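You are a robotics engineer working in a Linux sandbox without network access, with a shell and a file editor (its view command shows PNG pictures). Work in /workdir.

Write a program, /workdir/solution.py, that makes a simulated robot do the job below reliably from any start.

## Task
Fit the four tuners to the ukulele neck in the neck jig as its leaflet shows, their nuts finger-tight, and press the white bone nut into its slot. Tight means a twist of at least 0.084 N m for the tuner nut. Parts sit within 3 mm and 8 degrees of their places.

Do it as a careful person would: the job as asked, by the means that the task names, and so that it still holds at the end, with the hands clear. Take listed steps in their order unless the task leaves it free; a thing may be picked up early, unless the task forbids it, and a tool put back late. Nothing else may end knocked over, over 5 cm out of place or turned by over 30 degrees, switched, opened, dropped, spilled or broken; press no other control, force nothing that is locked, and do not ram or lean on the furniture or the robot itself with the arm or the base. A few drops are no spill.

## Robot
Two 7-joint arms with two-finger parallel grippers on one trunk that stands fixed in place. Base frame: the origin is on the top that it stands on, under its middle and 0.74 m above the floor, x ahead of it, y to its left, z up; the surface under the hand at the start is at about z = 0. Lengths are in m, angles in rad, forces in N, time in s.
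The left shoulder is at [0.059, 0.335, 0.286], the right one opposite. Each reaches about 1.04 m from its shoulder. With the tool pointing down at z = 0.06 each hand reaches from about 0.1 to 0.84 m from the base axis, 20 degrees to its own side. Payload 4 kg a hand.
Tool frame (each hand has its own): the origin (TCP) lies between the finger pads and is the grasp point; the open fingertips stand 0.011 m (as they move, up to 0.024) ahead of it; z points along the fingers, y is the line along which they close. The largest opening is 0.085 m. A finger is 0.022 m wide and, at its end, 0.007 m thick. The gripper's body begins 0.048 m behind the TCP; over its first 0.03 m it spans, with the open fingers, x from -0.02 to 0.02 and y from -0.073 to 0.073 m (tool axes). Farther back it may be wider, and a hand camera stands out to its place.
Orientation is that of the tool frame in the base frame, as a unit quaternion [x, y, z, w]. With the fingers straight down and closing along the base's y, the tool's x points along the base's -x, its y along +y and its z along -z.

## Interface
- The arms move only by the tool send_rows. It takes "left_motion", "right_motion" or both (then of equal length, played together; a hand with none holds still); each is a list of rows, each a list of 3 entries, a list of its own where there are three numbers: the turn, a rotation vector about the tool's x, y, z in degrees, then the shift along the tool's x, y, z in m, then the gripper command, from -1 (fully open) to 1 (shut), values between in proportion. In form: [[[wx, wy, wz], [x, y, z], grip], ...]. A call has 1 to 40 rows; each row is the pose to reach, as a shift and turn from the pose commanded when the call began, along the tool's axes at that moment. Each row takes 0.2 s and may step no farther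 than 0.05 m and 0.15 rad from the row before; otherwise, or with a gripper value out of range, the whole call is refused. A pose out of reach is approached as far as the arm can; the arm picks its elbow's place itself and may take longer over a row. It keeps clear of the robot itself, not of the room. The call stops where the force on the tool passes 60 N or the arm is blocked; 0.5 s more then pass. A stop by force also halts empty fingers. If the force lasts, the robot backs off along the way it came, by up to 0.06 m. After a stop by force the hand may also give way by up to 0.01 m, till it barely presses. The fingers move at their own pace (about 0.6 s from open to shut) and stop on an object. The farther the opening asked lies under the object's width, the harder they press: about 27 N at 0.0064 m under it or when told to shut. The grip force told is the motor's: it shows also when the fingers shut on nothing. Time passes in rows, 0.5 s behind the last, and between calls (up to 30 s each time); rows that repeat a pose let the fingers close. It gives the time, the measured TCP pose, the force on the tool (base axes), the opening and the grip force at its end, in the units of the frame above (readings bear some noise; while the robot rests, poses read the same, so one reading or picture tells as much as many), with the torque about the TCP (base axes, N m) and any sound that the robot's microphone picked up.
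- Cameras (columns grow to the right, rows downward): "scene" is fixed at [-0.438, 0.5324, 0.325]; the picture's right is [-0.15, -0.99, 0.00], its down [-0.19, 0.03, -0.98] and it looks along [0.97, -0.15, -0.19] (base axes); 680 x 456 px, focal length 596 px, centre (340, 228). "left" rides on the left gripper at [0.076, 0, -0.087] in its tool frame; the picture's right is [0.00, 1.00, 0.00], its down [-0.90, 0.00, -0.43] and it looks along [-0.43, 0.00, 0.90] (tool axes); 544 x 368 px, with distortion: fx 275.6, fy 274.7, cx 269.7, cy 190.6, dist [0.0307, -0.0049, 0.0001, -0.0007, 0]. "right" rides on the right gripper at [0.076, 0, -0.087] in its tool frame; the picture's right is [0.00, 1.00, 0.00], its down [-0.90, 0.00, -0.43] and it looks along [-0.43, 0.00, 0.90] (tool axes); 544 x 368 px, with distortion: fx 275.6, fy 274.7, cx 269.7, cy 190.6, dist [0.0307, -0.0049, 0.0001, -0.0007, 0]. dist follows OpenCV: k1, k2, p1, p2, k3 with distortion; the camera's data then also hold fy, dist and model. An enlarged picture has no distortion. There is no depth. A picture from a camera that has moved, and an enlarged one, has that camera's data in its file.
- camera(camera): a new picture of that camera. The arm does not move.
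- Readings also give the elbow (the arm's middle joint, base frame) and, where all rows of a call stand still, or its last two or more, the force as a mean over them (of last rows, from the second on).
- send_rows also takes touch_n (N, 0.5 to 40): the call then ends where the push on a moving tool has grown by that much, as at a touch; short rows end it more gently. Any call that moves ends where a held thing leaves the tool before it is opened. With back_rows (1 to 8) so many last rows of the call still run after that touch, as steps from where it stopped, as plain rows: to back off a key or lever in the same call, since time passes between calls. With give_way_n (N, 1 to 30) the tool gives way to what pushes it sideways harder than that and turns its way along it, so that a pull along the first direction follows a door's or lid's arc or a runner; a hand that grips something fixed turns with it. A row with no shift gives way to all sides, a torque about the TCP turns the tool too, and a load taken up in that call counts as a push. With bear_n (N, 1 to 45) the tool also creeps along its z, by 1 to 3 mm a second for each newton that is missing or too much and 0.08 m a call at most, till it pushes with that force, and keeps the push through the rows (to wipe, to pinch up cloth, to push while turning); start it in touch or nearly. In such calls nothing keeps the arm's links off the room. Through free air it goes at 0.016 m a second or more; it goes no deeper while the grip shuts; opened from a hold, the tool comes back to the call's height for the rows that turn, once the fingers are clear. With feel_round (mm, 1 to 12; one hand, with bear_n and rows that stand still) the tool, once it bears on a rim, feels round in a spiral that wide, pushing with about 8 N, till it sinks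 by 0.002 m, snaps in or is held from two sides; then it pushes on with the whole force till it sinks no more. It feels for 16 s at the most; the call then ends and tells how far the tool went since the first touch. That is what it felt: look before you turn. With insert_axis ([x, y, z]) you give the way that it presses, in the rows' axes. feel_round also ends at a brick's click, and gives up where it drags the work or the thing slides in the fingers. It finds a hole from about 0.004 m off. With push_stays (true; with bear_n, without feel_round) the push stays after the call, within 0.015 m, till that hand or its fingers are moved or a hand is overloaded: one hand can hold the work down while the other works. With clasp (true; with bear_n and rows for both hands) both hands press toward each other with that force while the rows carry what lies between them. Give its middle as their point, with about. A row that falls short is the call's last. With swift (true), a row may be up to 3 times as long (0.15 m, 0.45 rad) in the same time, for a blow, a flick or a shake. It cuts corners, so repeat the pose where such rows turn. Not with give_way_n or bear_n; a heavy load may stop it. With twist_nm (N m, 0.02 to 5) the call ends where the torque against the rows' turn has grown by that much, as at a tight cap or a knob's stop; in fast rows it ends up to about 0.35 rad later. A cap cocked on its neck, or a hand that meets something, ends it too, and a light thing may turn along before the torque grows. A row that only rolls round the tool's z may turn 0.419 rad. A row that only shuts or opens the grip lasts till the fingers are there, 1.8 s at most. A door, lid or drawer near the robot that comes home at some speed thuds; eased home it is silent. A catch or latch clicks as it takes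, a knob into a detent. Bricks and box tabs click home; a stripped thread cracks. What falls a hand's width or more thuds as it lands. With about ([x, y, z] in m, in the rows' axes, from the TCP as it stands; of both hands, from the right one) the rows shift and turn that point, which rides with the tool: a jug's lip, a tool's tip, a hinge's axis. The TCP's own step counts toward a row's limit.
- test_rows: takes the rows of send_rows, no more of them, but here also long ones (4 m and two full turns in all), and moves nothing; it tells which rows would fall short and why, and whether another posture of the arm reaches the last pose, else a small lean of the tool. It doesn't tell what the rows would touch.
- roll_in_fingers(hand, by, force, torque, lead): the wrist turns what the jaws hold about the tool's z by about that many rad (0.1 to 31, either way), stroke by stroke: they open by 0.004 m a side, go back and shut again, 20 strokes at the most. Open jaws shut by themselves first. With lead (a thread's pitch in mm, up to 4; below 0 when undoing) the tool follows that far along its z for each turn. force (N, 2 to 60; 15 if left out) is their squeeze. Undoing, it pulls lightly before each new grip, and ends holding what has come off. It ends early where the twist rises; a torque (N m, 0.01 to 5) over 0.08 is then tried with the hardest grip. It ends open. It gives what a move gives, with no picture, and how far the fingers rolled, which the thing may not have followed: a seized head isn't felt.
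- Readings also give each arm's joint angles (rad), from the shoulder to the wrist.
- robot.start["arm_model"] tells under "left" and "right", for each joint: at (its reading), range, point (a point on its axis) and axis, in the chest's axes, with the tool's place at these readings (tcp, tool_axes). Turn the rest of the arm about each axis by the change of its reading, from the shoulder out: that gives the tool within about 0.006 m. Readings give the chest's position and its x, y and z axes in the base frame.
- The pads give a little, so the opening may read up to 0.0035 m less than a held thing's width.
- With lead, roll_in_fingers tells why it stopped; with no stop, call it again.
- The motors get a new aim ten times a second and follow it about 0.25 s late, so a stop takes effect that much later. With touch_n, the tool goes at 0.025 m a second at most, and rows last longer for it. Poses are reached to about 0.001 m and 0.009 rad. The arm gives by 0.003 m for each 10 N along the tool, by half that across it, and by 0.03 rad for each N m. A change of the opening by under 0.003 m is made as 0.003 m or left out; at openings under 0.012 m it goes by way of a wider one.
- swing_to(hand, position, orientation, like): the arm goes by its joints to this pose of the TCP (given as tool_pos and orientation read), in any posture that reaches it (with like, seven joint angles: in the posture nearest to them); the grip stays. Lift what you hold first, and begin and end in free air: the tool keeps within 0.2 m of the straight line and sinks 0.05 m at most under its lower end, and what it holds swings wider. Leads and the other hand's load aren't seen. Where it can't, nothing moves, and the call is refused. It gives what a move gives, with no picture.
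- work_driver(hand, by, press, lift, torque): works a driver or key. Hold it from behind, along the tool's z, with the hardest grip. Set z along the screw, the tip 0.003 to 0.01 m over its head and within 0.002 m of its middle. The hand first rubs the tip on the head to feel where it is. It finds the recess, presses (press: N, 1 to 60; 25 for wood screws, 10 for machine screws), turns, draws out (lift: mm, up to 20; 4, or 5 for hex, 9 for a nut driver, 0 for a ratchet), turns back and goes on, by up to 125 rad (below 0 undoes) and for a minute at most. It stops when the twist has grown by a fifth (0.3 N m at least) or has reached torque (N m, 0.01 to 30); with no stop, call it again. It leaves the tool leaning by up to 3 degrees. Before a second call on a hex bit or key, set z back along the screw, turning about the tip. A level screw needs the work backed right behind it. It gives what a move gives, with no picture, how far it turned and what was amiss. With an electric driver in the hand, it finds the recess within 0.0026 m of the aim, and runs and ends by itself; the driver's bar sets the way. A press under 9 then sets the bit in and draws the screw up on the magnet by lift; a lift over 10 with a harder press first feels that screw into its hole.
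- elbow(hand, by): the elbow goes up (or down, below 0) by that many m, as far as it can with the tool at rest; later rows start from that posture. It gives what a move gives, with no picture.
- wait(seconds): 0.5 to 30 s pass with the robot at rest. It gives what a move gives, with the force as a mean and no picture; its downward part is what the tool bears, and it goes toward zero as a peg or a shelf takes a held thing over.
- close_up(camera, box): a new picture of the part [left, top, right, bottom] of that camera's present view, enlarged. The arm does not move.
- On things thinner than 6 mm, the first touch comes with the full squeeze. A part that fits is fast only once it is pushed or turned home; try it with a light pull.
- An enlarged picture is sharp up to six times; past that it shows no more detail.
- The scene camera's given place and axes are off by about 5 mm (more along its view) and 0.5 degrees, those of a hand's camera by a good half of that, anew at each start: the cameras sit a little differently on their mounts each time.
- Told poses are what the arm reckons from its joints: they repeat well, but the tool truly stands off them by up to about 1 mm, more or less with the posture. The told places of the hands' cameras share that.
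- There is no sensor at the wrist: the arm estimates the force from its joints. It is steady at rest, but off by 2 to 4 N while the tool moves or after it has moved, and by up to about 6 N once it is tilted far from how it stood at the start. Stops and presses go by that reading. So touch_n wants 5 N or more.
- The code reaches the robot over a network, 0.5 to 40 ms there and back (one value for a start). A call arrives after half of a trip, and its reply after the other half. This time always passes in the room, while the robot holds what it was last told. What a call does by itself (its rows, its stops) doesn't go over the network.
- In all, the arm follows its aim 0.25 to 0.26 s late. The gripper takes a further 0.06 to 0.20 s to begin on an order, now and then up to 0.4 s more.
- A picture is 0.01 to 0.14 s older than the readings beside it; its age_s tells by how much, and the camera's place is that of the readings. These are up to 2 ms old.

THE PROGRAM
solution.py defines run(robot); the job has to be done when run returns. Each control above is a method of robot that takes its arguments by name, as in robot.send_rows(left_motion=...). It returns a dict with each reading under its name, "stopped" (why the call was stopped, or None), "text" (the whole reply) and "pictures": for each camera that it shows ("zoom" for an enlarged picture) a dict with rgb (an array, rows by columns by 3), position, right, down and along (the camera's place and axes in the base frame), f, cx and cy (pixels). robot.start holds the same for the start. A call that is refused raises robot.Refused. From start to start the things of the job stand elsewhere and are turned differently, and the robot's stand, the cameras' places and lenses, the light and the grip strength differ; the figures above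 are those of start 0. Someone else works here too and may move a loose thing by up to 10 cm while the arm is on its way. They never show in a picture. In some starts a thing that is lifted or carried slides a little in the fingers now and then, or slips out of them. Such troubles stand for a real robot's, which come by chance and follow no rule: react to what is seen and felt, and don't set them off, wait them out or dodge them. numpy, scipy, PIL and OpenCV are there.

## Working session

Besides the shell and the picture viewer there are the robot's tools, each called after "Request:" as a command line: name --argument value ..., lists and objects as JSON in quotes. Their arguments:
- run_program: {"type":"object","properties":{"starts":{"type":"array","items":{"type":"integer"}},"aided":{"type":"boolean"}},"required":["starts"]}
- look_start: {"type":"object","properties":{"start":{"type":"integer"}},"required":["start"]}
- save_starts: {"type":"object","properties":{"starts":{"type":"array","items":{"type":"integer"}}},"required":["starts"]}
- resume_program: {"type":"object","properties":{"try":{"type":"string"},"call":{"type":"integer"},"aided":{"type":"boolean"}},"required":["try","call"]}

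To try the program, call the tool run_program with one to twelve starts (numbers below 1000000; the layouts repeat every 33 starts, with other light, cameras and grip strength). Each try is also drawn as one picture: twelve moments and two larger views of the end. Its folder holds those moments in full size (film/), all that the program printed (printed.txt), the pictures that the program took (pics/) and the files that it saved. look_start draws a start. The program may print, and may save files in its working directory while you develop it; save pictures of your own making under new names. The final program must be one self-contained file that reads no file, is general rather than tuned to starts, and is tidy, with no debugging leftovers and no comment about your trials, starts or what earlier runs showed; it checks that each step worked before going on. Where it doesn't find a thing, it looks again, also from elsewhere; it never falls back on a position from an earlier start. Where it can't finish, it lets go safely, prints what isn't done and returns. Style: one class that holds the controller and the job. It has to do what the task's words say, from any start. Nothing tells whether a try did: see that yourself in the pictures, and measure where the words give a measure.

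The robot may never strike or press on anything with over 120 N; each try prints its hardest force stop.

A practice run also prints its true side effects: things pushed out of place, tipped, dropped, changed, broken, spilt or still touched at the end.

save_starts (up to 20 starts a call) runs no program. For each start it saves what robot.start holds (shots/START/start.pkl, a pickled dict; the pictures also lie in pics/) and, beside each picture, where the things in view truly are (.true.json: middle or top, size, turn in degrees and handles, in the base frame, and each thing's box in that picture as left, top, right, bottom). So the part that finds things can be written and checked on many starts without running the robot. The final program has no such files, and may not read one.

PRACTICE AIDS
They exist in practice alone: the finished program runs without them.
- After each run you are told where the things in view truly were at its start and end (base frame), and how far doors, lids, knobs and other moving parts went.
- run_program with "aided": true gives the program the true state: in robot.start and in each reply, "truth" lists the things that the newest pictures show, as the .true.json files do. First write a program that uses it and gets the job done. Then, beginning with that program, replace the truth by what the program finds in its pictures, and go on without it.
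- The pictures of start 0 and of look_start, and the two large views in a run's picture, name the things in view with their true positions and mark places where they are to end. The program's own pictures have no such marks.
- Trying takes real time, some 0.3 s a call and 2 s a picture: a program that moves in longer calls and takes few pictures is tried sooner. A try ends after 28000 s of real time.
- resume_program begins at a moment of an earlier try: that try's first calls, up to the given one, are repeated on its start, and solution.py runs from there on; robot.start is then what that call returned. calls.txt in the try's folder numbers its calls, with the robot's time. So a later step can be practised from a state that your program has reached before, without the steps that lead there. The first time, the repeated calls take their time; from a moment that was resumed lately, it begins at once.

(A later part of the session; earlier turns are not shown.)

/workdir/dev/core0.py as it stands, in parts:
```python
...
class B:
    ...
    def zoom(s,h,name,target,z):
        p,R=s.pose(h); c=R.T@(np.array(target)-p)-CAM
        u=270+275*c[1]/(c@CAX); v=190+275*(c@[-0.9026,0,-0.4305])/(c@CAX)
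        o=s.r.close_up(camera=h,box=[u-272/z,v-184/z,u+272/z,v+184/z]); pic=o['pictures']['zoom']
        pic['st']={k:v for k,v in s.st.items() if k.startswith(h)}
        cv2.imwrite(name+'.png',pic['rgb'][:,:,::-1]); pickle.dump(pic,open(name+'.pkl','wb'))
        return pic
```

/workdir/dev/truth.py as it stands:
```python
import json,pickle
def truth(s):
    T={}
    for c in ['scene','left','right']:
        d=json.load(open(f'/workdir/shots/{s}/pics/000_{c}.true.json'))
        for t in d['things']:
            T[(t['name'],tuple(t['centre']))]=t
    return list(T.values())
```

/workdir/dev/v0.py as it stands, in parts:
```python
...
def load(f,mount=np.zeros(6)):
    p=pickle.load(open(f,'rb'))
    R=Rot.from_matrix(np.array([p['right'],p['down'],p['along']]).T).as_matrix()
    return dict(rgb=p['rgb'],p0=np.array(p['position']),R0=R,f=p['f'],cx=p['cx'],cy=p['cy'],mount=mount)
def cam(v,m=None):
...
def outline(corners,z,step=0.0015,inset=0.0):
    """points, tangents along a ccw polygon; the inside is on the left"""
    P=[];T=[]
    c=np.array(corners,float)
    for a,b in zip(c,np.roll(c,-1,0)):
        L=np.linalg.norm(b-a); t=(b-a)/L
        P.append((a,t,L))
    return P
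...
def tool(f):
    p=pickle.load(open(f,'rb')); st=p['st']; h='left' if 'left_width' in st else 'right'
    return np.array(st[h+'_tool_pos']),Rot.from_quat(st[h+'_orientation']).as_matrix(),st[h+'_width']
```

View /workdir/dev/m.png

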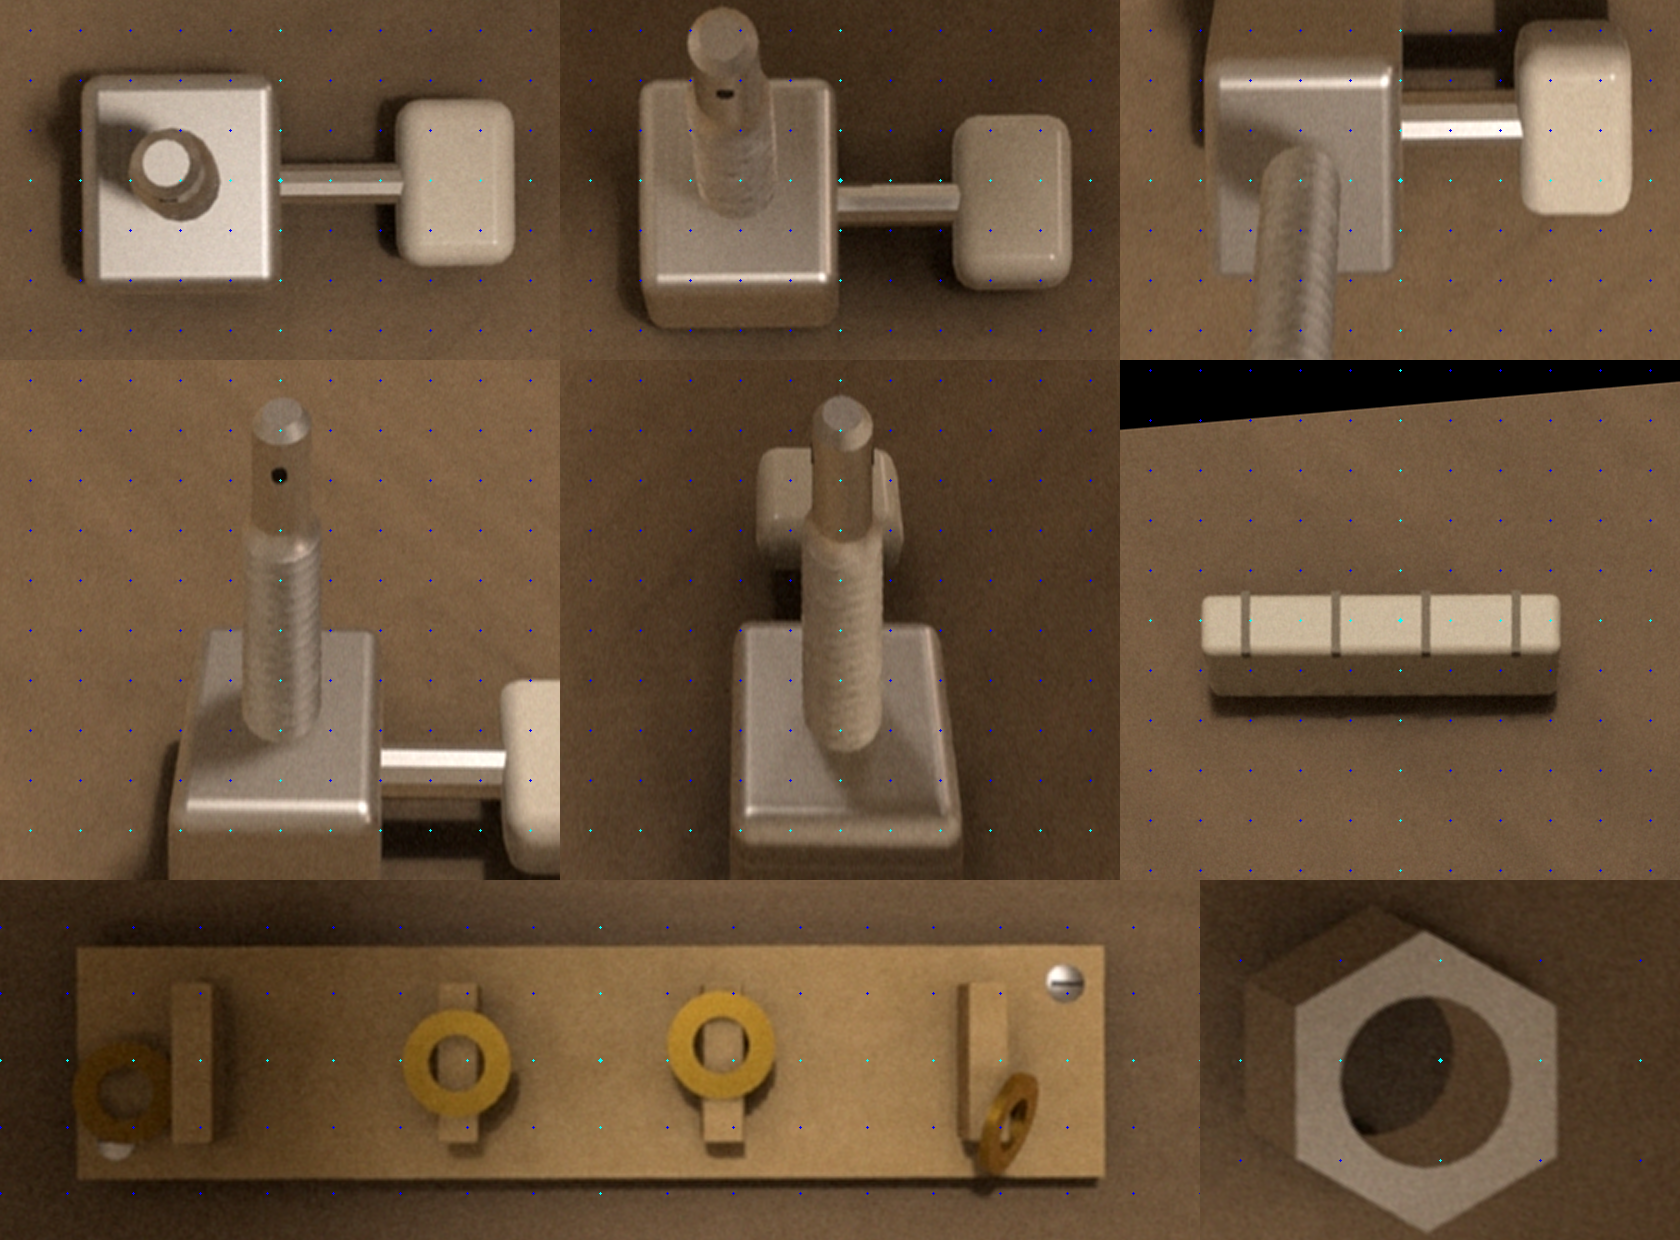

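```bash
cd /workdir
mkdir -p dev/src; cat > dev/src/a_vision.py <<'E'
"""Fit four tuners, their washers and nuts, and the bone nut to a ukulele neck.

Parts are found by matching their outlines in the pictures of the hand cameras.
Each camera is calibrated on the jig, and every part is measured again in the
fingers, right above its place, before it is put in.
"""
from types import SimpleNamespace

import cv2
import numpy as np
from scipy import ndimage
from scipy.spatial.transform import Rotation

MM = 0.001
UP = np.array([0.0, 0.0, 1.0])
HANDS = ("left", "right")


# ---------------------------------------------------------------- geometry

def turn(vector):
    return Rotation.from_rotvec(vector).as_matrix()


def turn_of(matrix):
    return Rotation.from_matrix(matrix).as_rotvec()


def wrap(angle, period=2 * np.pi):
    return (angle + period / 2) % period - period / 2


def heading(angle):
    return np.array([np.cos(angle), np.sin(angle), 0.0])


def bearing(vector):
    return np.arctan2(vector[1], vector[0])


def gap(a, b):
    """Level distance between two points."""
    return np.hypot(a[0] - b[0], a[1] - b[1])


def tool_down(yaw, lean=0.0):
    """Fingers down and the camera looking toward yaw; they lean that way by lean."""
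    return turn(UP * yaw) @ turn([0, -lean, 0]) @ np.diag([-1.0, 1.0, -1.0])


def fingertip(width):
    """How far the fingertips stand ahead of the TCP at this opening."""
    return np.sqrt(0.05715 ** 2 - (width / 2 - 0.006) ** 2) - 0.03295


def attitude(pose):
    """A pose is x, y, z, yaw and perhaps two tilts about the base's x and y."""
    level = turn(UP * pose[3])
    return turn([pose[4], pose[5], 0]) @ level if len(pose) > 4 else level


def spot(pose, *local_mm):
    """A point of a thing, given in mm in its own frame."""
    return pose[:3] + attitude(pose) @ np.array(local_mm) * MM


def placed(outline, pose):
    axes = attitude(pose)
    return np.hstack([outline[:, :3] @ axes.T + pose[:3], outline[:, 3:] @ axes.T])


# An outline has a point and a tangent in each row; its thing lies to the left.

def path(corners, z, step, inset=0.0, closed=True):
    corners = np.array(corners, float)
    rows = []
    for a, b in list(zip(corners, np.roll(corners, -1, 0)))[:None if closed else -1]:
        length = np.linalg.norm(b - a)
        along = (b - a) / length
        for s in np.linspace(inset, length - inset, max(2, round(length / step))):
            rows.append([*(a + s * along) * MM, z * MM, *along, 0])
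    return np.array(rows)


def box(x, y, length, width, z, step, inset=0.0, hole=False):
    corners = [(x + i * length / 2, y + j * width / 2)
               for i, j in ((-1, -1), (1, -1), (1, 1), (-1, 1))]
    return path(corners[::-1] if hole else corners, z, step, inset)


def circle(x, y, radius, z, count, hole=False):
    a = np.arange(count) * 2 * np.pi / count
    sense = -1 if hole else 1
    return np.stack([(x + radius * np.cos(a)) * MM, (y + radius * np.sin(a)) * MM,
                     np.full(count, z * MM), -sense * np.sin(a), sense * np.cos(a), 0 * a], 1)


# ---------------------------------------------------------------- the kit
# Sizes in mm. Each thing's origin is on its underside. The jig and the neck
# have theirs amid the four posts, with x toward the heel.

POSTS = [(-24, -20), (-24, 20), (24, -20), (24, 20)]
JIG = np.vstack([path([(69, 40), (69, 62), (-70, 62), (-70, -62), (69, -62), (69, -40),
                       (320, -40), (320, 40)], 12, 6, 3)]
                + [box(x, y, 23, 21, 15, 6, 3, hole=True) for x, y in POSTS])
PLATE = np.vstack([box(0, 0, 88, 72, 15, 2.5, 2)]
                  + [box(x, y, 23, 21, 15, 2.5, 3, hole=True) for x, y in POSTS])
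HEAD_CORNERS = [(66, 18), (48, 33), (-52, 37), (-60.5, 18), (-66, 0),
                (-60.5, -18), (-52, -37), (48, -33), (66, -18)]
HEAD_RIM = path(HEAD_CORNERS, 12, 2.5, 1.5, closed=False)
HEAD = np.vstack([HEAD_RIM] + [circle(x, y, 4.6, 12, 20, hole=True) for x, y in POSTS])
RIBS = (-60, -20, 20, 60)
RACK = box(0, 0, 160, 36, 6, 3, 2)
TUNER = np.vstack([box(0, 0, 18.6, 20.6, 10, 1.5, 2), box(28, 0, 11.4, 16.4, 8, 1.5, 2),
                   path([(12, -1.7), (21, -1.7)], 6, 1.5, closed=False),
                   path([(21, 1.7), (12, 1.7)], 6, 1.5, closed=False)])
POST_TOP = circle(0, 0, 2.3, 42, 24)
NUT = np.vstack([path([7.5 * heading(a)[:2] for a in np.radians(np.arange(0, 360, 60))], 6, 1, 0.8),
                 circle(0, 0, 4.22, 6, 26, hole=True)])
BONE = box(0, 0, 5.8, 35.8, 10, 1, 0.8)

# Weights of red, green and blue that make a material stand out from the rest.
PALE = np.array([-0.7, 0.0, 1.0])
PINE = np.array([0.0, 1.0, -0.3])
PLY = np.array([0.0, 0.0, 1.0])
ORANGE = np.array([1.6, -0.8, -0.3])
BRASS = np.array([0.0, 1.0, -1.0])
PLATE_COLOUR = np.array([180.0, 143.0, 101.0])


# ---------------------------------------------------------------- vision

def project(view, points):
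    c = (points - view.eye) @ view.axes
    return view.centre + view.f * c[..., :2] / np.maximum(c[..., 2:], 1e-3)


def unproject(view, pixels, z):
    flat = (np.asarray(pixels, float) - view.centre) / view.f
    ray = np.concatenate([flat, np.ones_like(flat[..., :1])], -1) @ view.axes.T
    return view.eye + ray * (z - view.eye[2]) / np.minimum(ray[..., 2:], -1e-3)


def visible(view, points):
    """Which points are in the picture and not behind a finger."""
    pixels = project(view, points)
    seen = np.all((pixels > 2) & (pixels < np.array(view.size) - 3), -1)
    eye = (view.eye - view.tcp) @ view.tool
    ray = (points - view.eye) @ view.tool + 1e-9
    inner, tip = view.width / 2, fingertip(view.width)
    for x, y0, y1, z0, z1 in ((0.012, inner + 0.0008, inner + 0.009, tip - 0.04, tip + 0.001),
                              (0.009, inner + 0.007, inner + 0.022, tip - 0.04, tip - 0.004),
                              (0.02, min(inner, 0.012 + inner / 2), inner + 0.06, -0.07, tip - 0.03)):
        for side in (-1, 1):
            a = (np.array([-x, side * y0, z0]) - eye) / ray
            b = (np.array([x, side * y1, z1]) - eye) / ray
            enter, leave = np.minimum(a, b).max(-1), np.maximum(a, b).min(-1)
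            seen &= (enter > leave) | (enter > 1)
    return seen


def from_above(view, centre, z, half, step):
    """The log colours of a level square as seen from straight above."""
    ticks = np.arange(-half, half + 1) * step
    x, y = np.meshgrid(centre[0] + ticks, centre[1] + ticks)
    points = np.stack([x, y, np.full_like(x, z)], -1)
    pixels = project(view, points).astype(np.float32)
    shrink = step * view.f / np.linalg.norm(points[half, half] - view.eye)
    smooth = cv2.GaussianBlur(view.rgb, (0, 0), max(0.5, 0.4 * shrink))
    colours = cv2.remap(smooth, pixels[..., 0], pixels[..., 1], cv2.INTER_LINEAR,
                        borderMode=cv2.BORDER_REPLICATE)
    return np.log(colours + 10), points, visible(view, points)


def search(view, outline, material, centre, radius, yaws, step, contrast=0.04):
    """The best level pose of an outline near centre, and its score (1 at most)."""
    level = centre[2] + np.median(outline[:, 2])
    shapes = []
    for yaw in yaws:
        edges = placed(outline, np.array([*centre[:3], yaw]))
        flat = unproject(view, project(view, edges[:, :3]), level) if radius < 0.1 else edges
        shapes.append((np.rint((flat[:, :2] - centre[:2]) / step).astype(int), edges[:, 3:5]))
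    arm = max(np.abs(cells).max() for cells, _ in shapes)
    span = int(np.ceil(radius / step))
    colours, _, seen = from_above(view, centre, level, span + arm, step)
    shade = (colours @ material).astype(np.float32)
    slope = np.stack([ndimage.gaussian_filter(shade, 1.0, order=o) for o in ((0, 1), (1, 0))], -1)
    slope /= np.sqrt(np.sum(slope ** 2, -1, keepdims=True) + contrast ** 2)
    slope *= ndimage.binary_erosion(seen)[..., None]
    best = (-1.0, None)
    for yaw, (cells, tangents) in zip(yaws, shapes):
        (x0, y0), (x1, y1) = cells.min(0), cells.max(0)
        stencil = np.zeros((y1 - y0 + 1, x1 - x0 + 1, 2), np.float32)
        np.add.at(stencil, (cells[:, 1] - y0, cells[:, 0] - x0), tangents[:, ::-1] * [-1, 1])
        part = slope[arm + y0:arm + y1 + 2 * span + 1, arm + x0:arm + x1 + 2 * span + 1]
        scores = cv2.matchTemplate(np.ascontiguousarray(part), stencil, cv2.TM_CCORR) / len(cells)
        _, score, _, (i, j) = cv2.minMaxLoc(scores)
        if score > best[0]:
            best = (score, np.array([centre[0] + (i - span) * step,
                                     centre[1] + (j - span) * step, centre[2], yaw]))
    return best[1], best[0]


def edge_points(view, edges, material, reach):
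    """Where the picture's edge lies across each outline point, and how clear it is."""
    pixels = project(view, edges[:, :3])
    along = project(view, edges[:, :3] + 1e-4 * edges[:, 3:]) - pixels
    along /= np.linalg.norm(along, axis=1, keepdims=True) + 1e-12
    outward = along[:, ::-1] * [-1, 1]
    offsets = np.arange(-reach - 3, reach + 3.1, 0.5)
    profile = 0
    for k in range(-2, 3):
        at = ((pixels + k * along)[:, None] + outward[:, None] * offsets[:, None]).astype(np.float32)
        profile = profile + cv2.remap(view.rgb, at[..., 0], at[..., 1], cv2.INTER_LINEAR,
                                      borderMode=cv2.BORDER_REPLICATE) / 5
    shade = (profile / (profile.mean(1, keepdims=True) + 10)) @ material
    fall = -2 * ndimage.gaussian_filter1d(shade, 1.8, axis=1, order=1)[:, 5:-5]
    rows, peak = np.arange(len(edges)), np.argmax(fall[:, 1:-1], 1) + 1
    a, b, c = (fall[rows, peak + k] for k in (-1, 0, 1))
    offset = offsets[peak + 5] + 0.25 * np.clip((a - c) / np.minimum(a - 2 * b + c, -1e-9), -2, 2)
    clear = np.clip((b - 0.008) / 0.025, 0, 1) * (b >= a) * (b >= c)
    return pixels + outward * offset[:, None], outward, clear * visible(view, edges[:, :3])


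def fit(views, shape, guess, spread, material, reaches=(6, 3, 2)):
    """Refine guess till shape(values, view) lies on the edges of the pictures.

    Gives the values and the share of the visible outline that has an edge.
    """
    guess, spread = np.array(guess, float), np.array(spread, float)
    values = guess.copy()
    for reach in reaches:
        found = [edge_points(v, shape(values, v), material, reach) for v in views]
        clear = np.concatenate([f[2] for f in found])

        def misses(trial):
            return np.concatenate([np.sum((project(v, shape(trial, v)[:, :3]) - at) * outward, 1)
                                   for v, (at, outward, _) in zip(views, found)])

        miss = misses(values)
        jacobian = np.stack([(misses(values + 0.001 * d) - miss) * 1000 for d in np.diag(spread)], 1)
        step = np.zeros(len(values))
        for k in range(8):
            weight = clear / (1 + ((miss + jacobian @ step) / max(0.6, reach / 1.5 ** k)) ** 2)
            step = -np.linalg.solve(jacobian.T @ (jacobian * weight[:, None]) + np.eye(len(step)),
                                    jacobian.T @ (weight * miss) + (values - guess) / spread)
        values = values + step * spread
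    shown = sum(visible(v, shape(values, v)[:, :3]).sum() for v in views)
    near = np.abs(miss + jacobian @ step) < 1.5
    return values, np.sum(clear * near) / max(shown, 0.3 * len(clear))


def fit_pose(views, outline, guess, spread, material, reaches=(6, 3, 2)):
    return fit(views, lambda pose, _: placed(outline, pose), guess, spread, material, reaches)
E
cat > dev/util.py <<'E'
import sys,pickle,glob,os,time
sys.path.insert(0,'/workdir/dev'); sys.path.insert(0,'/workdir/dev/src')
from a_vision import *
from truth import truth
np.set_printoptions(suppress=True,linewidth=200,precision=3)
def startview(s,c):
    st=pickle.load(open(f'/workdir/shots/{s}/start.pkl','rb')); p=st['pictures'][c]; h=c if c!='scene' else 'left'
    rgb=p['rgb']
    if 'dist' in p:
        K=np.array([[p['f'],0,p['cx']],[0,p['fy'],p['cy']],[0,0,1]]); K2=K.copy(); K2[1,1]=p['f']
        rgb=cv2.undistort(rgb,K,p['dist'],None,K2)
    return SimpleNamespace(rgb=rgb.astype(np.float32),eye=p['position'],axes=np.array([p['right'],p['down'],p['along']]).T,f=p['f'],centre=np.array([p['cx'],p['cy']]),size=rgb.shape[1::-1],
        tcp=np.array(st[h+'_tool_pos']),tool=Rotation.from_quat(st[h+'_orientation']).as_matrix(),width=st[h+'_width'])
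def show(v,outs=(),k=1.0,text=None,mask=False):
    im=cv2.resize(np.clip(v.rgb,0,255).astype(np.uint8)[:,:,::-1],None,fx=k,fy=k,interpolation=cv2.INTER_CUBIC)
    if mask:
        u,w=np.meshgrid(np.arange(4,v.size[0]-4,5),np.arange(4,v.size[1]-4,5)); px=np.stack([u,w],-1)
        for p in px[~visible(v,unproject(v,px,0.))]: cv2.circle(im,(int(p[0]*k),int(p[1]*k)),0,(0,0,255),-1)
    for n,E in enumerate(outs):
        for p in project(v,E[:,:3]):
            if np.all(np.abs(p)<1e4): cv2.circle(im,tuple(np.round((p+0.5)*k-0.5).astype(int).tolist()),0 if k<1.3 else 1,[(0,255,0),(255,255,0),(255,0,255),(0,0,255)][n%4],-1)
    if text: cv2.putText(im,text,(3,13),0,0.42,(0,255,255),1)
    return im
def sheet(ims,cols,out='/workdir/dev/m.png'):
    h=max(i.shape[0] for i in ims); w=max(i.shape[1] for i in ims); rows=(len(ims)+cols-1)//cols
    W=np.zeros((rows*h,cols*w,3),np.uint8)
    for k,i in enumerate(ims): W[k//cols*h:k//cols*h+i.shape[0],k%cols*w:k%cols*w+i.shape[1]]=i
    cv2.imwrite(out,W)
E
python3 - <<'E'
import sys; sys.path.insert(0,'/workdir/dev')
from util import *
ims=[]
for s in range(33):
    T=truth(s); w=[t for t in T if 'washer' in t['name']]; nk=[t for t in T if t['name']=='ukulele neck'][0]
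    a=np.radians(45 if nk['yaw']<-110 else 90); c=np.mean([t['centre'][:2] for t in w],0)
    out=[]
    for cam in ('left','scene'):
        v=startview(s,cam); t=time.time()
        pose,sc=search(v,JIG,PINE,np.array([0.45,0.15,0]),0.45,np.radians(np.arange(0,360,3)),0.004)
        rel=turn(-UP*a)[:2,:2]@(c-pose[:2])
        out.append('%s %.2f rel %s yaw %.0f t%.1f'%(cam,sc,np.round(rel*1000),np.degrees(pose[3]-a),time.time()-t))
        if cam=='left' and s in (0,5,9,20): ims.append(show(v,[placed(JIG,pose)],0.9,mask=True))
    print(s,out)
sheet(ims,4)
E
```

```text
0 ['left 0.66 rel [-190.  -83.] yaw 0 t0.9', 'scene 0.52 rel [-210.  -68.] yaw 3 t0.8']
1 ['left 0.37 rel [-190.  -85.] yaw 0 t0.8', 'scene 0.61 rel [-210.  -77.] yaw 0 t0.8']
2 ['left 0.49 rel [-186.  -76.] yaw 0 t0.8', 'scene 0.36 rel [-466.  -76.] yaw -27 t0.8']
3 ['left 0.61 rel [-183.  -83.] yaw 0 t0.8', 'scene 0.74 rel [-192.  -80.] yaw 0 t0.7']
4 ['left 0.44 rel [-189.  -31.] yaw 0 t0.8', 'scene 0.71 rel [-181.  -91.] yaw 0 t0.8']
5 ['left 0.35 rel [-12. 159.] yaw -3 t0.7', 'scene 0.80 rel [-200.  -93.] yaw 0 t0.7']
6 ['left 0.44 rel [-192.  -77.] yaw 0 t0.8', 'scene 0.82 rel [-192.  -77.] yaw 0 t0.9']
7 ['left 0.38 rel [-211.   14.] yaw 0 t0.8', 'scene 0.45 rel [-175.  -90.] yaw 0 t0.8']
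8 ['left 0.64 rel [-190.  -78.] yaw 0 t0.8', 'scene 0.39 rel [-323.  179.] yaw 174 t0.7']
9 ['left 0.46 rel [-440.  -57.] yaw 180 t0.7', 'scene 0.76 rel [-184.  -85.] yaw 0 t0.8']
10 ['left 0.68 rel [-188.  -80.] yaw 0 t0.7', 'scene 0.64 rel [-208.  -88.] yaw 0 t0.7']
11 ['left 0.48 rel [-186.  -84.] yaw 0 t0.8', 'scene 0.72 rel [-186.  -84.] yaw 0 t0.8']
12 ['left 0.34 rel [-195.  -87.] yaw 0 t0.7', 'scene 0.72 rel [-195.  -83.] yaw 0 t0.8']
13 ['left 0.74 rel [-190.  -79.] yaw 0 t0.8', 'scene 0.64 rel [-188.  -82.] yaw 0 t0.8']
14 ['left 0.40 rel [-290.  567.] yaw 87 t0.8', 'scene 0.70 rel [-173.  -93.] yaw 0 t0.8']
15 ['left 0.70 rel [-192.  -84.] yaw 0 t0.7', 'scene 0.82 rel [-184.  -72.] yaw 0 t0.7']
16 ['left 0.84 rel [-188.  -82.] yaw 0 t0.7', 'scene 0.65 rel [-220.  -66.] yaw 0 t0.7']
17 ['left 0.34 rel [-122.  105.] yaw 0 t0.7', 'scene 0.65 rel [-218.  -83.] yaw 0 t0.7']
18 ['left 0.48 rel [-442.  -61.] yaw 180 t0.7', 'scene 0.67 rel [-218.  -72.] yaw 0 t0.7']
19 ['left 0.34 rel [-277.   13.] yaw 3 t0.7', 'scene 0.81 rel [-189.  -75.] yaw 0 t0.7']
20 ['left 0.67 rel [-194.  -77.] yaw 0 t0.7', 'scene 0.40 rel [120. 469.] yaw 300 t0.8']
21 ['left 0.47 rel [-187.  -71.] yaw 0 t0.8', 'scene 0.76 rel [-195.  -79.] yaw 0 t0.8']
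22 ['left 0.36 rel [-237.   -0.] yaw 0 t0.8', 'scene 0.69 rel [-193.  -80.] yaw 0 t0.8']
23 ['left 0.34 rel [-299.  102.] yaw 3 t0.8', 'scene 0.77 rel [-187.  -70.] yaw 0 t0.8']
24 ['left 0.48 rel [-190.  -81.] yaw 0 t0.9', 'scene 0.70 rel [-194.  -81.] yaw 0 t0.8']
25 ['left 0.39 rel [-181.    4.] yaw 0 t0.8', 'scene 0.84 rel [-193.  -80.] yaw 0 t0.8']
26 ['left 0.37 rel [-186.  -31.] yaw 0 t0.8', 'scene 0.61 rel [-206.  -83.] yaw 0 t0.9']
27 ['left 0.30 rel [-188.   26.] yaw 3 t0.8', 'scene 0.66 rel [-239.  -78.] yaw 0 t0.9']
28 ['left 0.34 rel [-430.  124.] yaw 186 t0.8', 'scene 0.72 rel [-206.  -84.] yaw 0 t0.8']
29 ['left 0.31 rel [-178.   24.] yaw 0 t0.8', 'scene 0.82 rel [-190.  -72.] yaw 0 t0.8']
30 ['left 0.48 rel [-197.  -77.] yaw 0 t0.8', 'scene 0.78 rel [-213.  -69.] yaw 0 t0.9']
31 ['left 0.33 rel [-127.  188.] yaw -3 t0.8', 'scene 0.67 rel [-227.  -80.] yaw 0 t0.8']
32 ['left 0.38 rel [-186.  -39.] yaw 0 t0.8', 'scene 0.74 rel [-210.  -87.] yaw 0 t0.8']
```

View /workdir/dev/m.png

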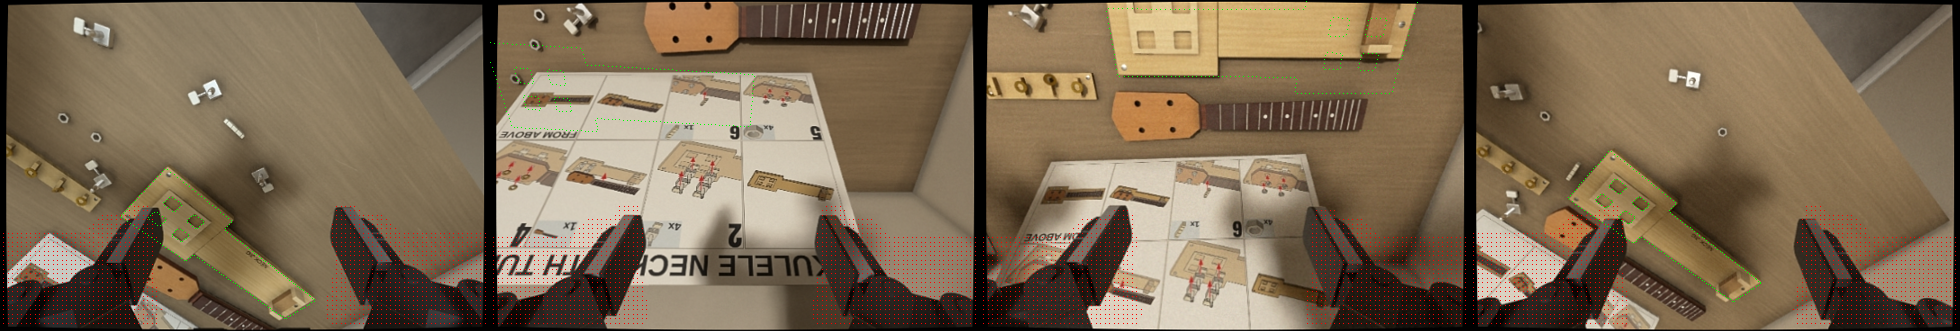

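```bash
cd /workdir; ls; ls dev dev/src runs; cat dev/src/a_vision.py
```

```text
dev
pics
runs
shots
solution.py
start0
dev:
base.py
cal0.py
cal1.py
core0.py
e1.py
e2.py
e3.py
geo1.py
geo2.py
m.png
mont.py
mount6left.npy
mount6right.npy
mountL6.npy
sheet0.png
sheet1.png
sheet2.png
src
table.py
truth.py
util.py
v0.py

dev/src:
a_vision.py

runs:
002_start1
004_start6
005_start6
006_start6
"""Fit four tuners, their washers and nuts, and the bone nut to a ukulele neck.

Parts are found by matching their outlines in the pictures of the hand cameras.
Each camera is calibrated on the jig, and every part is measured again in the
fingers, right above its place, before it is put in.
"""
from types import SimpleNamespace

import cv2
import numpy as np
from scipy import ndimage
from scipy.spatial.transform import Rotation

MM = 0.001
UP = np.array([0.0, 0.0, 1.0])
HANDS = ("left", "right")


# ---------------------------------------------------------------- geometry

def turn(vector):
    return Rotation.from_rotvec(vector).as_matrix()


def turn_of(matrix):
    return Rotation.from_matrix(matrix).as_rotvec()


def wrap(angle, period=2 * np.pi):
    return (angle + period / 2) % period - period / 2


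def heading(angle):
    return np.array([np.cos(angle), np.sin(angle), 0.0])


def bearing(vector):
    return np.arctan2(vector[1], vector[0])


def gap(a, b):
    """Level distance between two points."""
    return np.hypot(a[0] - b[0], a[1] - b[1])


def tool_down(yaw, lean=0.0):
    """Fingers down and the camera looking toward yaw; they lean that way by lean."""
    return turn(UP * yaw) @ turn([0, -lean, 0]) @ np.diag([-1.0, 1.0, -1.0])


def fingertip(width):
    """How far the fingertips stand ahead of the TCP at this opening."""
    return np.sqrt(0.05715 ** 2 - (width / 2 - 0.006) ** 2) - 0.03295


def attitude(pose):
    """A pose is x, y, z, yaw and perhaps two tilts about the base's x and y."""
    level = turn(UP * pose[3])
    return turn([pose[4], pose[5], 0]) @ level if len(pose) > 4 else level


def spot(pose, *local_mm):
    """A point of a thing, given in mm in its own frame."""
    return pose[:3] + attitude(pose) @ np.array(local_mm) * MM


def placed(outline, pose):
    axes = attitude(pose)
    return np.hstack([outline[:, :3] @ axes.T + pose[:3], outline[:, 3:] @ axes.T])


# An outline has a point and a tangent in each row; its thing lies to the left.

def path(corners, z, step, inset=0.0, closed=True):
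    corners = np.array(corners, float)
    rows = []
    for a, b in list(zip(corners, np.roll(corners, -1, 0)))[:None if closed else -1]:
        length = np.linalg.norm(b - a)
        along = (b - a) / length
        for s in np.linspace(inset, length - inset, max(2, round(length / step))):
            rows.append([*(a + s * along) * MM, z * MM, *along, 0])
    return np.array(rows)


def box(x, y, length, width, z, step, inset=0.0, hole=False):
    corners = [(x + i * length / 2, y + j * width / 2)
               for i, j in ((-1, -1), (1, -1), (1, 1), (-1, 1))]
    return path(corners[::-1] if hole else corners, z, step, inset)


def circle(x, y, radius, z, count, hole=False):
    a = np.arange(count) * 2 * np.pi / count
    sense = -1 if hole else 1
    return np.stack([(x + radius * np.cos(a)) * MM, (y + radius * np.sin(a)) * MM,
                     np.full(count, z * MM), -sense * np.sin(a), sense * np.cos(a), 0 * a], 1)


# ---------------------------------------------------------------- the kit
# Sizes in mm. Each thing's origin is on its underside. The jig and the neck
# have theirs amid the four posts, with x toward the heel.

POSTS = [(-24, -20), (-24, 20), (24, -20), (24, 20)]
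JIG = np.vstack([path([(69, 40), (69, 62), (-70, 62), (-70, -62), (69, -62), (69, -40),
                       (320, -40), (320, 40)], 12, 6, 3)]
                + [box(x, y, 23, 21, 15, 6, 3, hole=True) for x, y in POSTS])
PLATE = np.vstack([box(0, 0, 88, 72, 15, 2.5, 2)]
                  + [box(x, y, 23, 21, 15, 2.5, 3, hole=True) for x, y in POSTS])
HEAD_CORNERS = [(66, 18), (48, 33), (-52, 37), (-60.5, 18), (-66, 0),
                (-60.5, -18), (-52, -37), (48, -33), (66, -18)]
HEAD_RIM = path(HEAD_CORNERS, 12, 2.5, 1.5, closed=False)
HEAD = np.vstack([HEAD_RIM] + [circle(x, y, 4.6, 12, 20, hole=True) for x, y in POSTS])
RIBS = (-60, -20, 20, 60)
RACK = box(0, 0, 160, 36, 6, 3, 2)
TUNER = np.vstack([box(0, 0, 18.6, 20.6, 10, 1.5, 2), box(28, 0, 11.4, 16.4, 8, 1.5, 2),
                   path([(12, -1.7), (21, -1.7)], 6, 1.5, closed=False),
                   path([(21, 1.7), (12, 1.7)], 6, 1.5, closed=False)])
POST_TOP = circle(0, 0, 2.3, 42, 24)
NUT = np.vstack([path([7.5 * heading(a)[:2] for a in np.radians(np.arange(0, 360, 60))], 6, 1, 0.8),
                 circle(0, 0, 4.22, 6, 26, hole=True)])
BONE = box(0, 0, 5.8, 35.8, 10, 1, 0.8)

# Weights of red, green and blue that make a material stand out from the rest.
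PALE = np.array([-0.7, 0.0, 1.0])
PINE = np.array([0.0, 1.0, -0.3])
PLY = np.array([0.0, 0.0, 1.0])
ORANGE = np.array([1.6, -0.8, -0.3])
BRASS = np.array([0.0, 1.0, -1.0])
PLATE_COLOUR = np.array([180.0, 143.0, 101.0])


# ---------------------------------------------------------------- vision

def project(view, points):
    c = (points - view.eye) @ view.axes
    return view.centre + view.f * c[..., :2] / np.maximum(c[..., 2:], 1e-3)


def unproject(view, pixels, z):
    flat = (np.asarray(pixels, float) - view.centre) / view.f
    ray = np.concatenate([flat, np.ones_like(flat[..., :1])], -1) @ view.axes.T
    return view.eye + ray * (z - view.eye[2]) / np.minimum(ray[..., 2:], -1e-3)


def visible(view, points):
    """Which points are in the picture and not behind a finger."""
    pixels = project(view, points)
    seen = np.all((pixels > 2) & (pixels < np.array(view.size) - 3), -1)
    eye = (view.eye - view.tcp) @ view.tool
    ray = (points - view.eye) @ view.tool + 1e-9
    inner, tip = view.width / 2, fingertip(view.width)
    for x, y0, y1, z0, z1 in ((0.012, inner + 0.0008, inner + 0.009, tip - 0.04, tip + 0.001),
                              (0.009, inner + 0.007, inner + 0.022, tip - 0.04, tip - 0.004),
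                              (0.02, min(inner, 0.012 + inner / 2), inner + 0.06, -0.07, tip - 0.03)):
        for side in (-1, 1):
            a = (np.array([-x, side * y0, z0]) - eye) / ray
            b = (np.array([x, side * y1, z1]) - eye) / ray
            enter, leave = np.minimum(a, b).max(-1), np.maximum(a, b).min(-1)
            seen &= (enter > leave) | (enter > 1)
    return seen


def from_above(view, centre, z, half, step):
    """The log colours of a level square as seen from straight above."""
    ticks = np.arange(-half, half + 1) * step
    x, y = np.meshgrid(centre[0] + ticks, centre[1] + ticks)
    points = np.stack([x, y, np.full_like(x, z)], -1)
    pixels = project(view, points).astype(np.float32)
    shrink = step * view.f / np.linalg.norm(points[half, half] - view.eye)
    smooth = cv2.GaussianBlur(view.rgb, (0, 0), max(0.5, 0.4 * shrink))
    colours = cv2.remap(smooth, pixels[..., 0], pixels[..., 1], cv2.INTER_LINEAR,
                        borderMode=cv2.BORDER_REPLICATE)
    return np.log(colours + 10), points, visible(view, points)


def search(view, outline, material, centre, radius, yaws, step, contrast=0.04):
    """The best level pose of an outline near centre, and its score (1 at most)."""
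    level = centre[2] + np.median(outline[:, 2])
    shapes = []
    for yaw in yaws:
        edges = placed(outline, np.array([*centre[:3], yaw]))
        flat = unproject(view, project(view, edges[:, :3]), level) if radius < 0.1 else edges
        shapes.append((np.rint((flat[:, :2] - centre[:2]) / step).astype(int), edges[:, 3:5]))
    arm = max(np.abs(cells).max() for cells, _ in shapes)
    span = int(np.ceil(radius / step))
    colours, _, seen = from_above(view, centre, level, span + arm, step)
    shade = (colours @ material).astype(np.float32)
    slope = np.stack([ndimage.gaussian_filter(shade, 1.0, order=o) for o in ((0, 1), (1, 0))], -1)
    slope /= np.sqrt(np.sum(slope ** 2, -1, keepdims=True) + contrast ** 2)
    slope *= ndimage.binary_erosion(seen)[..., None]
    best = (-1.0, None)
    for yaw, (cells, tangents) in zip(yaws, shapes):
        (x0, y0), (x1, y1) = cells.min(0), cells.max(0)
        stencil = np.zeros((y1 - y0 + 1, x1 - x0 + 1, 2), np.float32)
        np.add.at(stencil, (cells[:, 1] - y0, cells[:, 0] - x0), tangents[:, ::-1] * [-1, 1])
        part = slope[arm + y0:arm + y1 + 2 * span + 1, arm + x0:arm + x1 + 2 * span + 1]
        scores = cv2.matchTemplate(np.ascontiguousarray(part), stencil, cv2.TM_CCORR) / len(cells)
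        _, score, _, (i, j) = cv2.minMaxLoc(scores)
        if score > best[0]:
            best = (score, np.array([centre[0] + (i - span) * step,
                                     centre[1] + (j - span) * step, centre[2], yaw]))
    return best[1], best[0]


def edge_points(view, edges, material, reach):
    """Where the picture's edge lies across each outline point, and how clear it is."""
    pixels = project(view, edges[:, :3])
    along = project(view, edges[:, :3] + 1e-4 * edges[:, 3:]) - pixels
    along /= np.linalg.norm(along, axis=1, keepdims=True) + 1e-12
    outward = along[:, ::-1] * [-1, 1]
    offsets = np.arange(-reach - 3, reach + 3.1, 0.5)
    profile = 0
    for k in range(-2, 3):
        at = ((pixels + k * along)[:, None] + outward[:, None] * offsets[:, None]).astype(np.float32)
        profile = profile + cv2.remap(view.rgb, at[..., 0], at[..., 1], cv2.INTER_LINEAR,
                                      borderMode=cv2.BORDER_REPLICATE) / 5
    shade = (profile / (profile.mean(1, keepdims=True) + 10)) @ material
    fall = -2 * ndimage.gaussian_filter1d(shade, 1.8, axis=1, order=1)[:, 5:-5]
    rows, peak = np.arange(len(edges)), np.argmax(fall[:, 1:-1], 1) + 1
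    a, b, c = (fall[rows, peak + k] for k in (-1, 0, 1))
    offset = offsets[peak + 5] + 0.25 * np.clip((a - c) / np.minimum(a - 2 * b + c, -1e-9), -2, 2)
    clear = np.clip((b - 0.008) / 0.025, 0, 1) * (b >= a) * (b >= c)
    return pixels + outward * offset[:, None], outward, clear * visible(view, edges[:, :3])


def fit(views, shape, guess, spread, material, reaches=(6, 3, 2)):
    """Refine guess till shape(values, view) lies on the edges of the pictures.

    Gives the values and the share of the visible outline that has an edge.
    """
    guess, spread = np.array(guess, float), np.array(spread, float)
    values = guess.copy()
    for reach in reaches:
        found = [edge_points(v, shape(values, v), material, reach) for v in views]
        clear = np.concatenate([f[2] for f in found])

        def misses(trial):
            return np.concatenate([np.sum((project(v, shape(trial, v)[:, :3]) - at) * outward, 1)
                                   for v, (at, outward, _) in zip(views, found)])

        miss = misses(values)
        jacobian = np.stack([(misses(values + 0.001 * d) - miss) * 1000 for d in np.diag(spread)], 1)
        step = np.zeros(len(values))
        for k in range(8):
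            weight = clear / (1 + ((miss + jacobian @ step) / max(0.6, reach / 1.5 ** k)) ** 2)
            step = -np.linalg.solve(jacobian.T @ (jacobian * weight[:, None]) + np.eye(len(step)),
                                    jacobian.T @ (weight * miss) + (values - guess) / spread)
        values = values + step * spread
    shown = sum(visible(v, shape(values, v)[:, :3]).sum() for v in views)
    near = np.abs(miss + jacobian @ step) < 1.5
    return values, np.sum(clear * near) / max(shown, 0.3 * len(clear))


def fit_pose(views, outline, guess, spread, material, reaches=(6, 3, 2)):
    return fit(views, lambda pose, _: placed(outline, pose), guess, spread, material, reaches)
```

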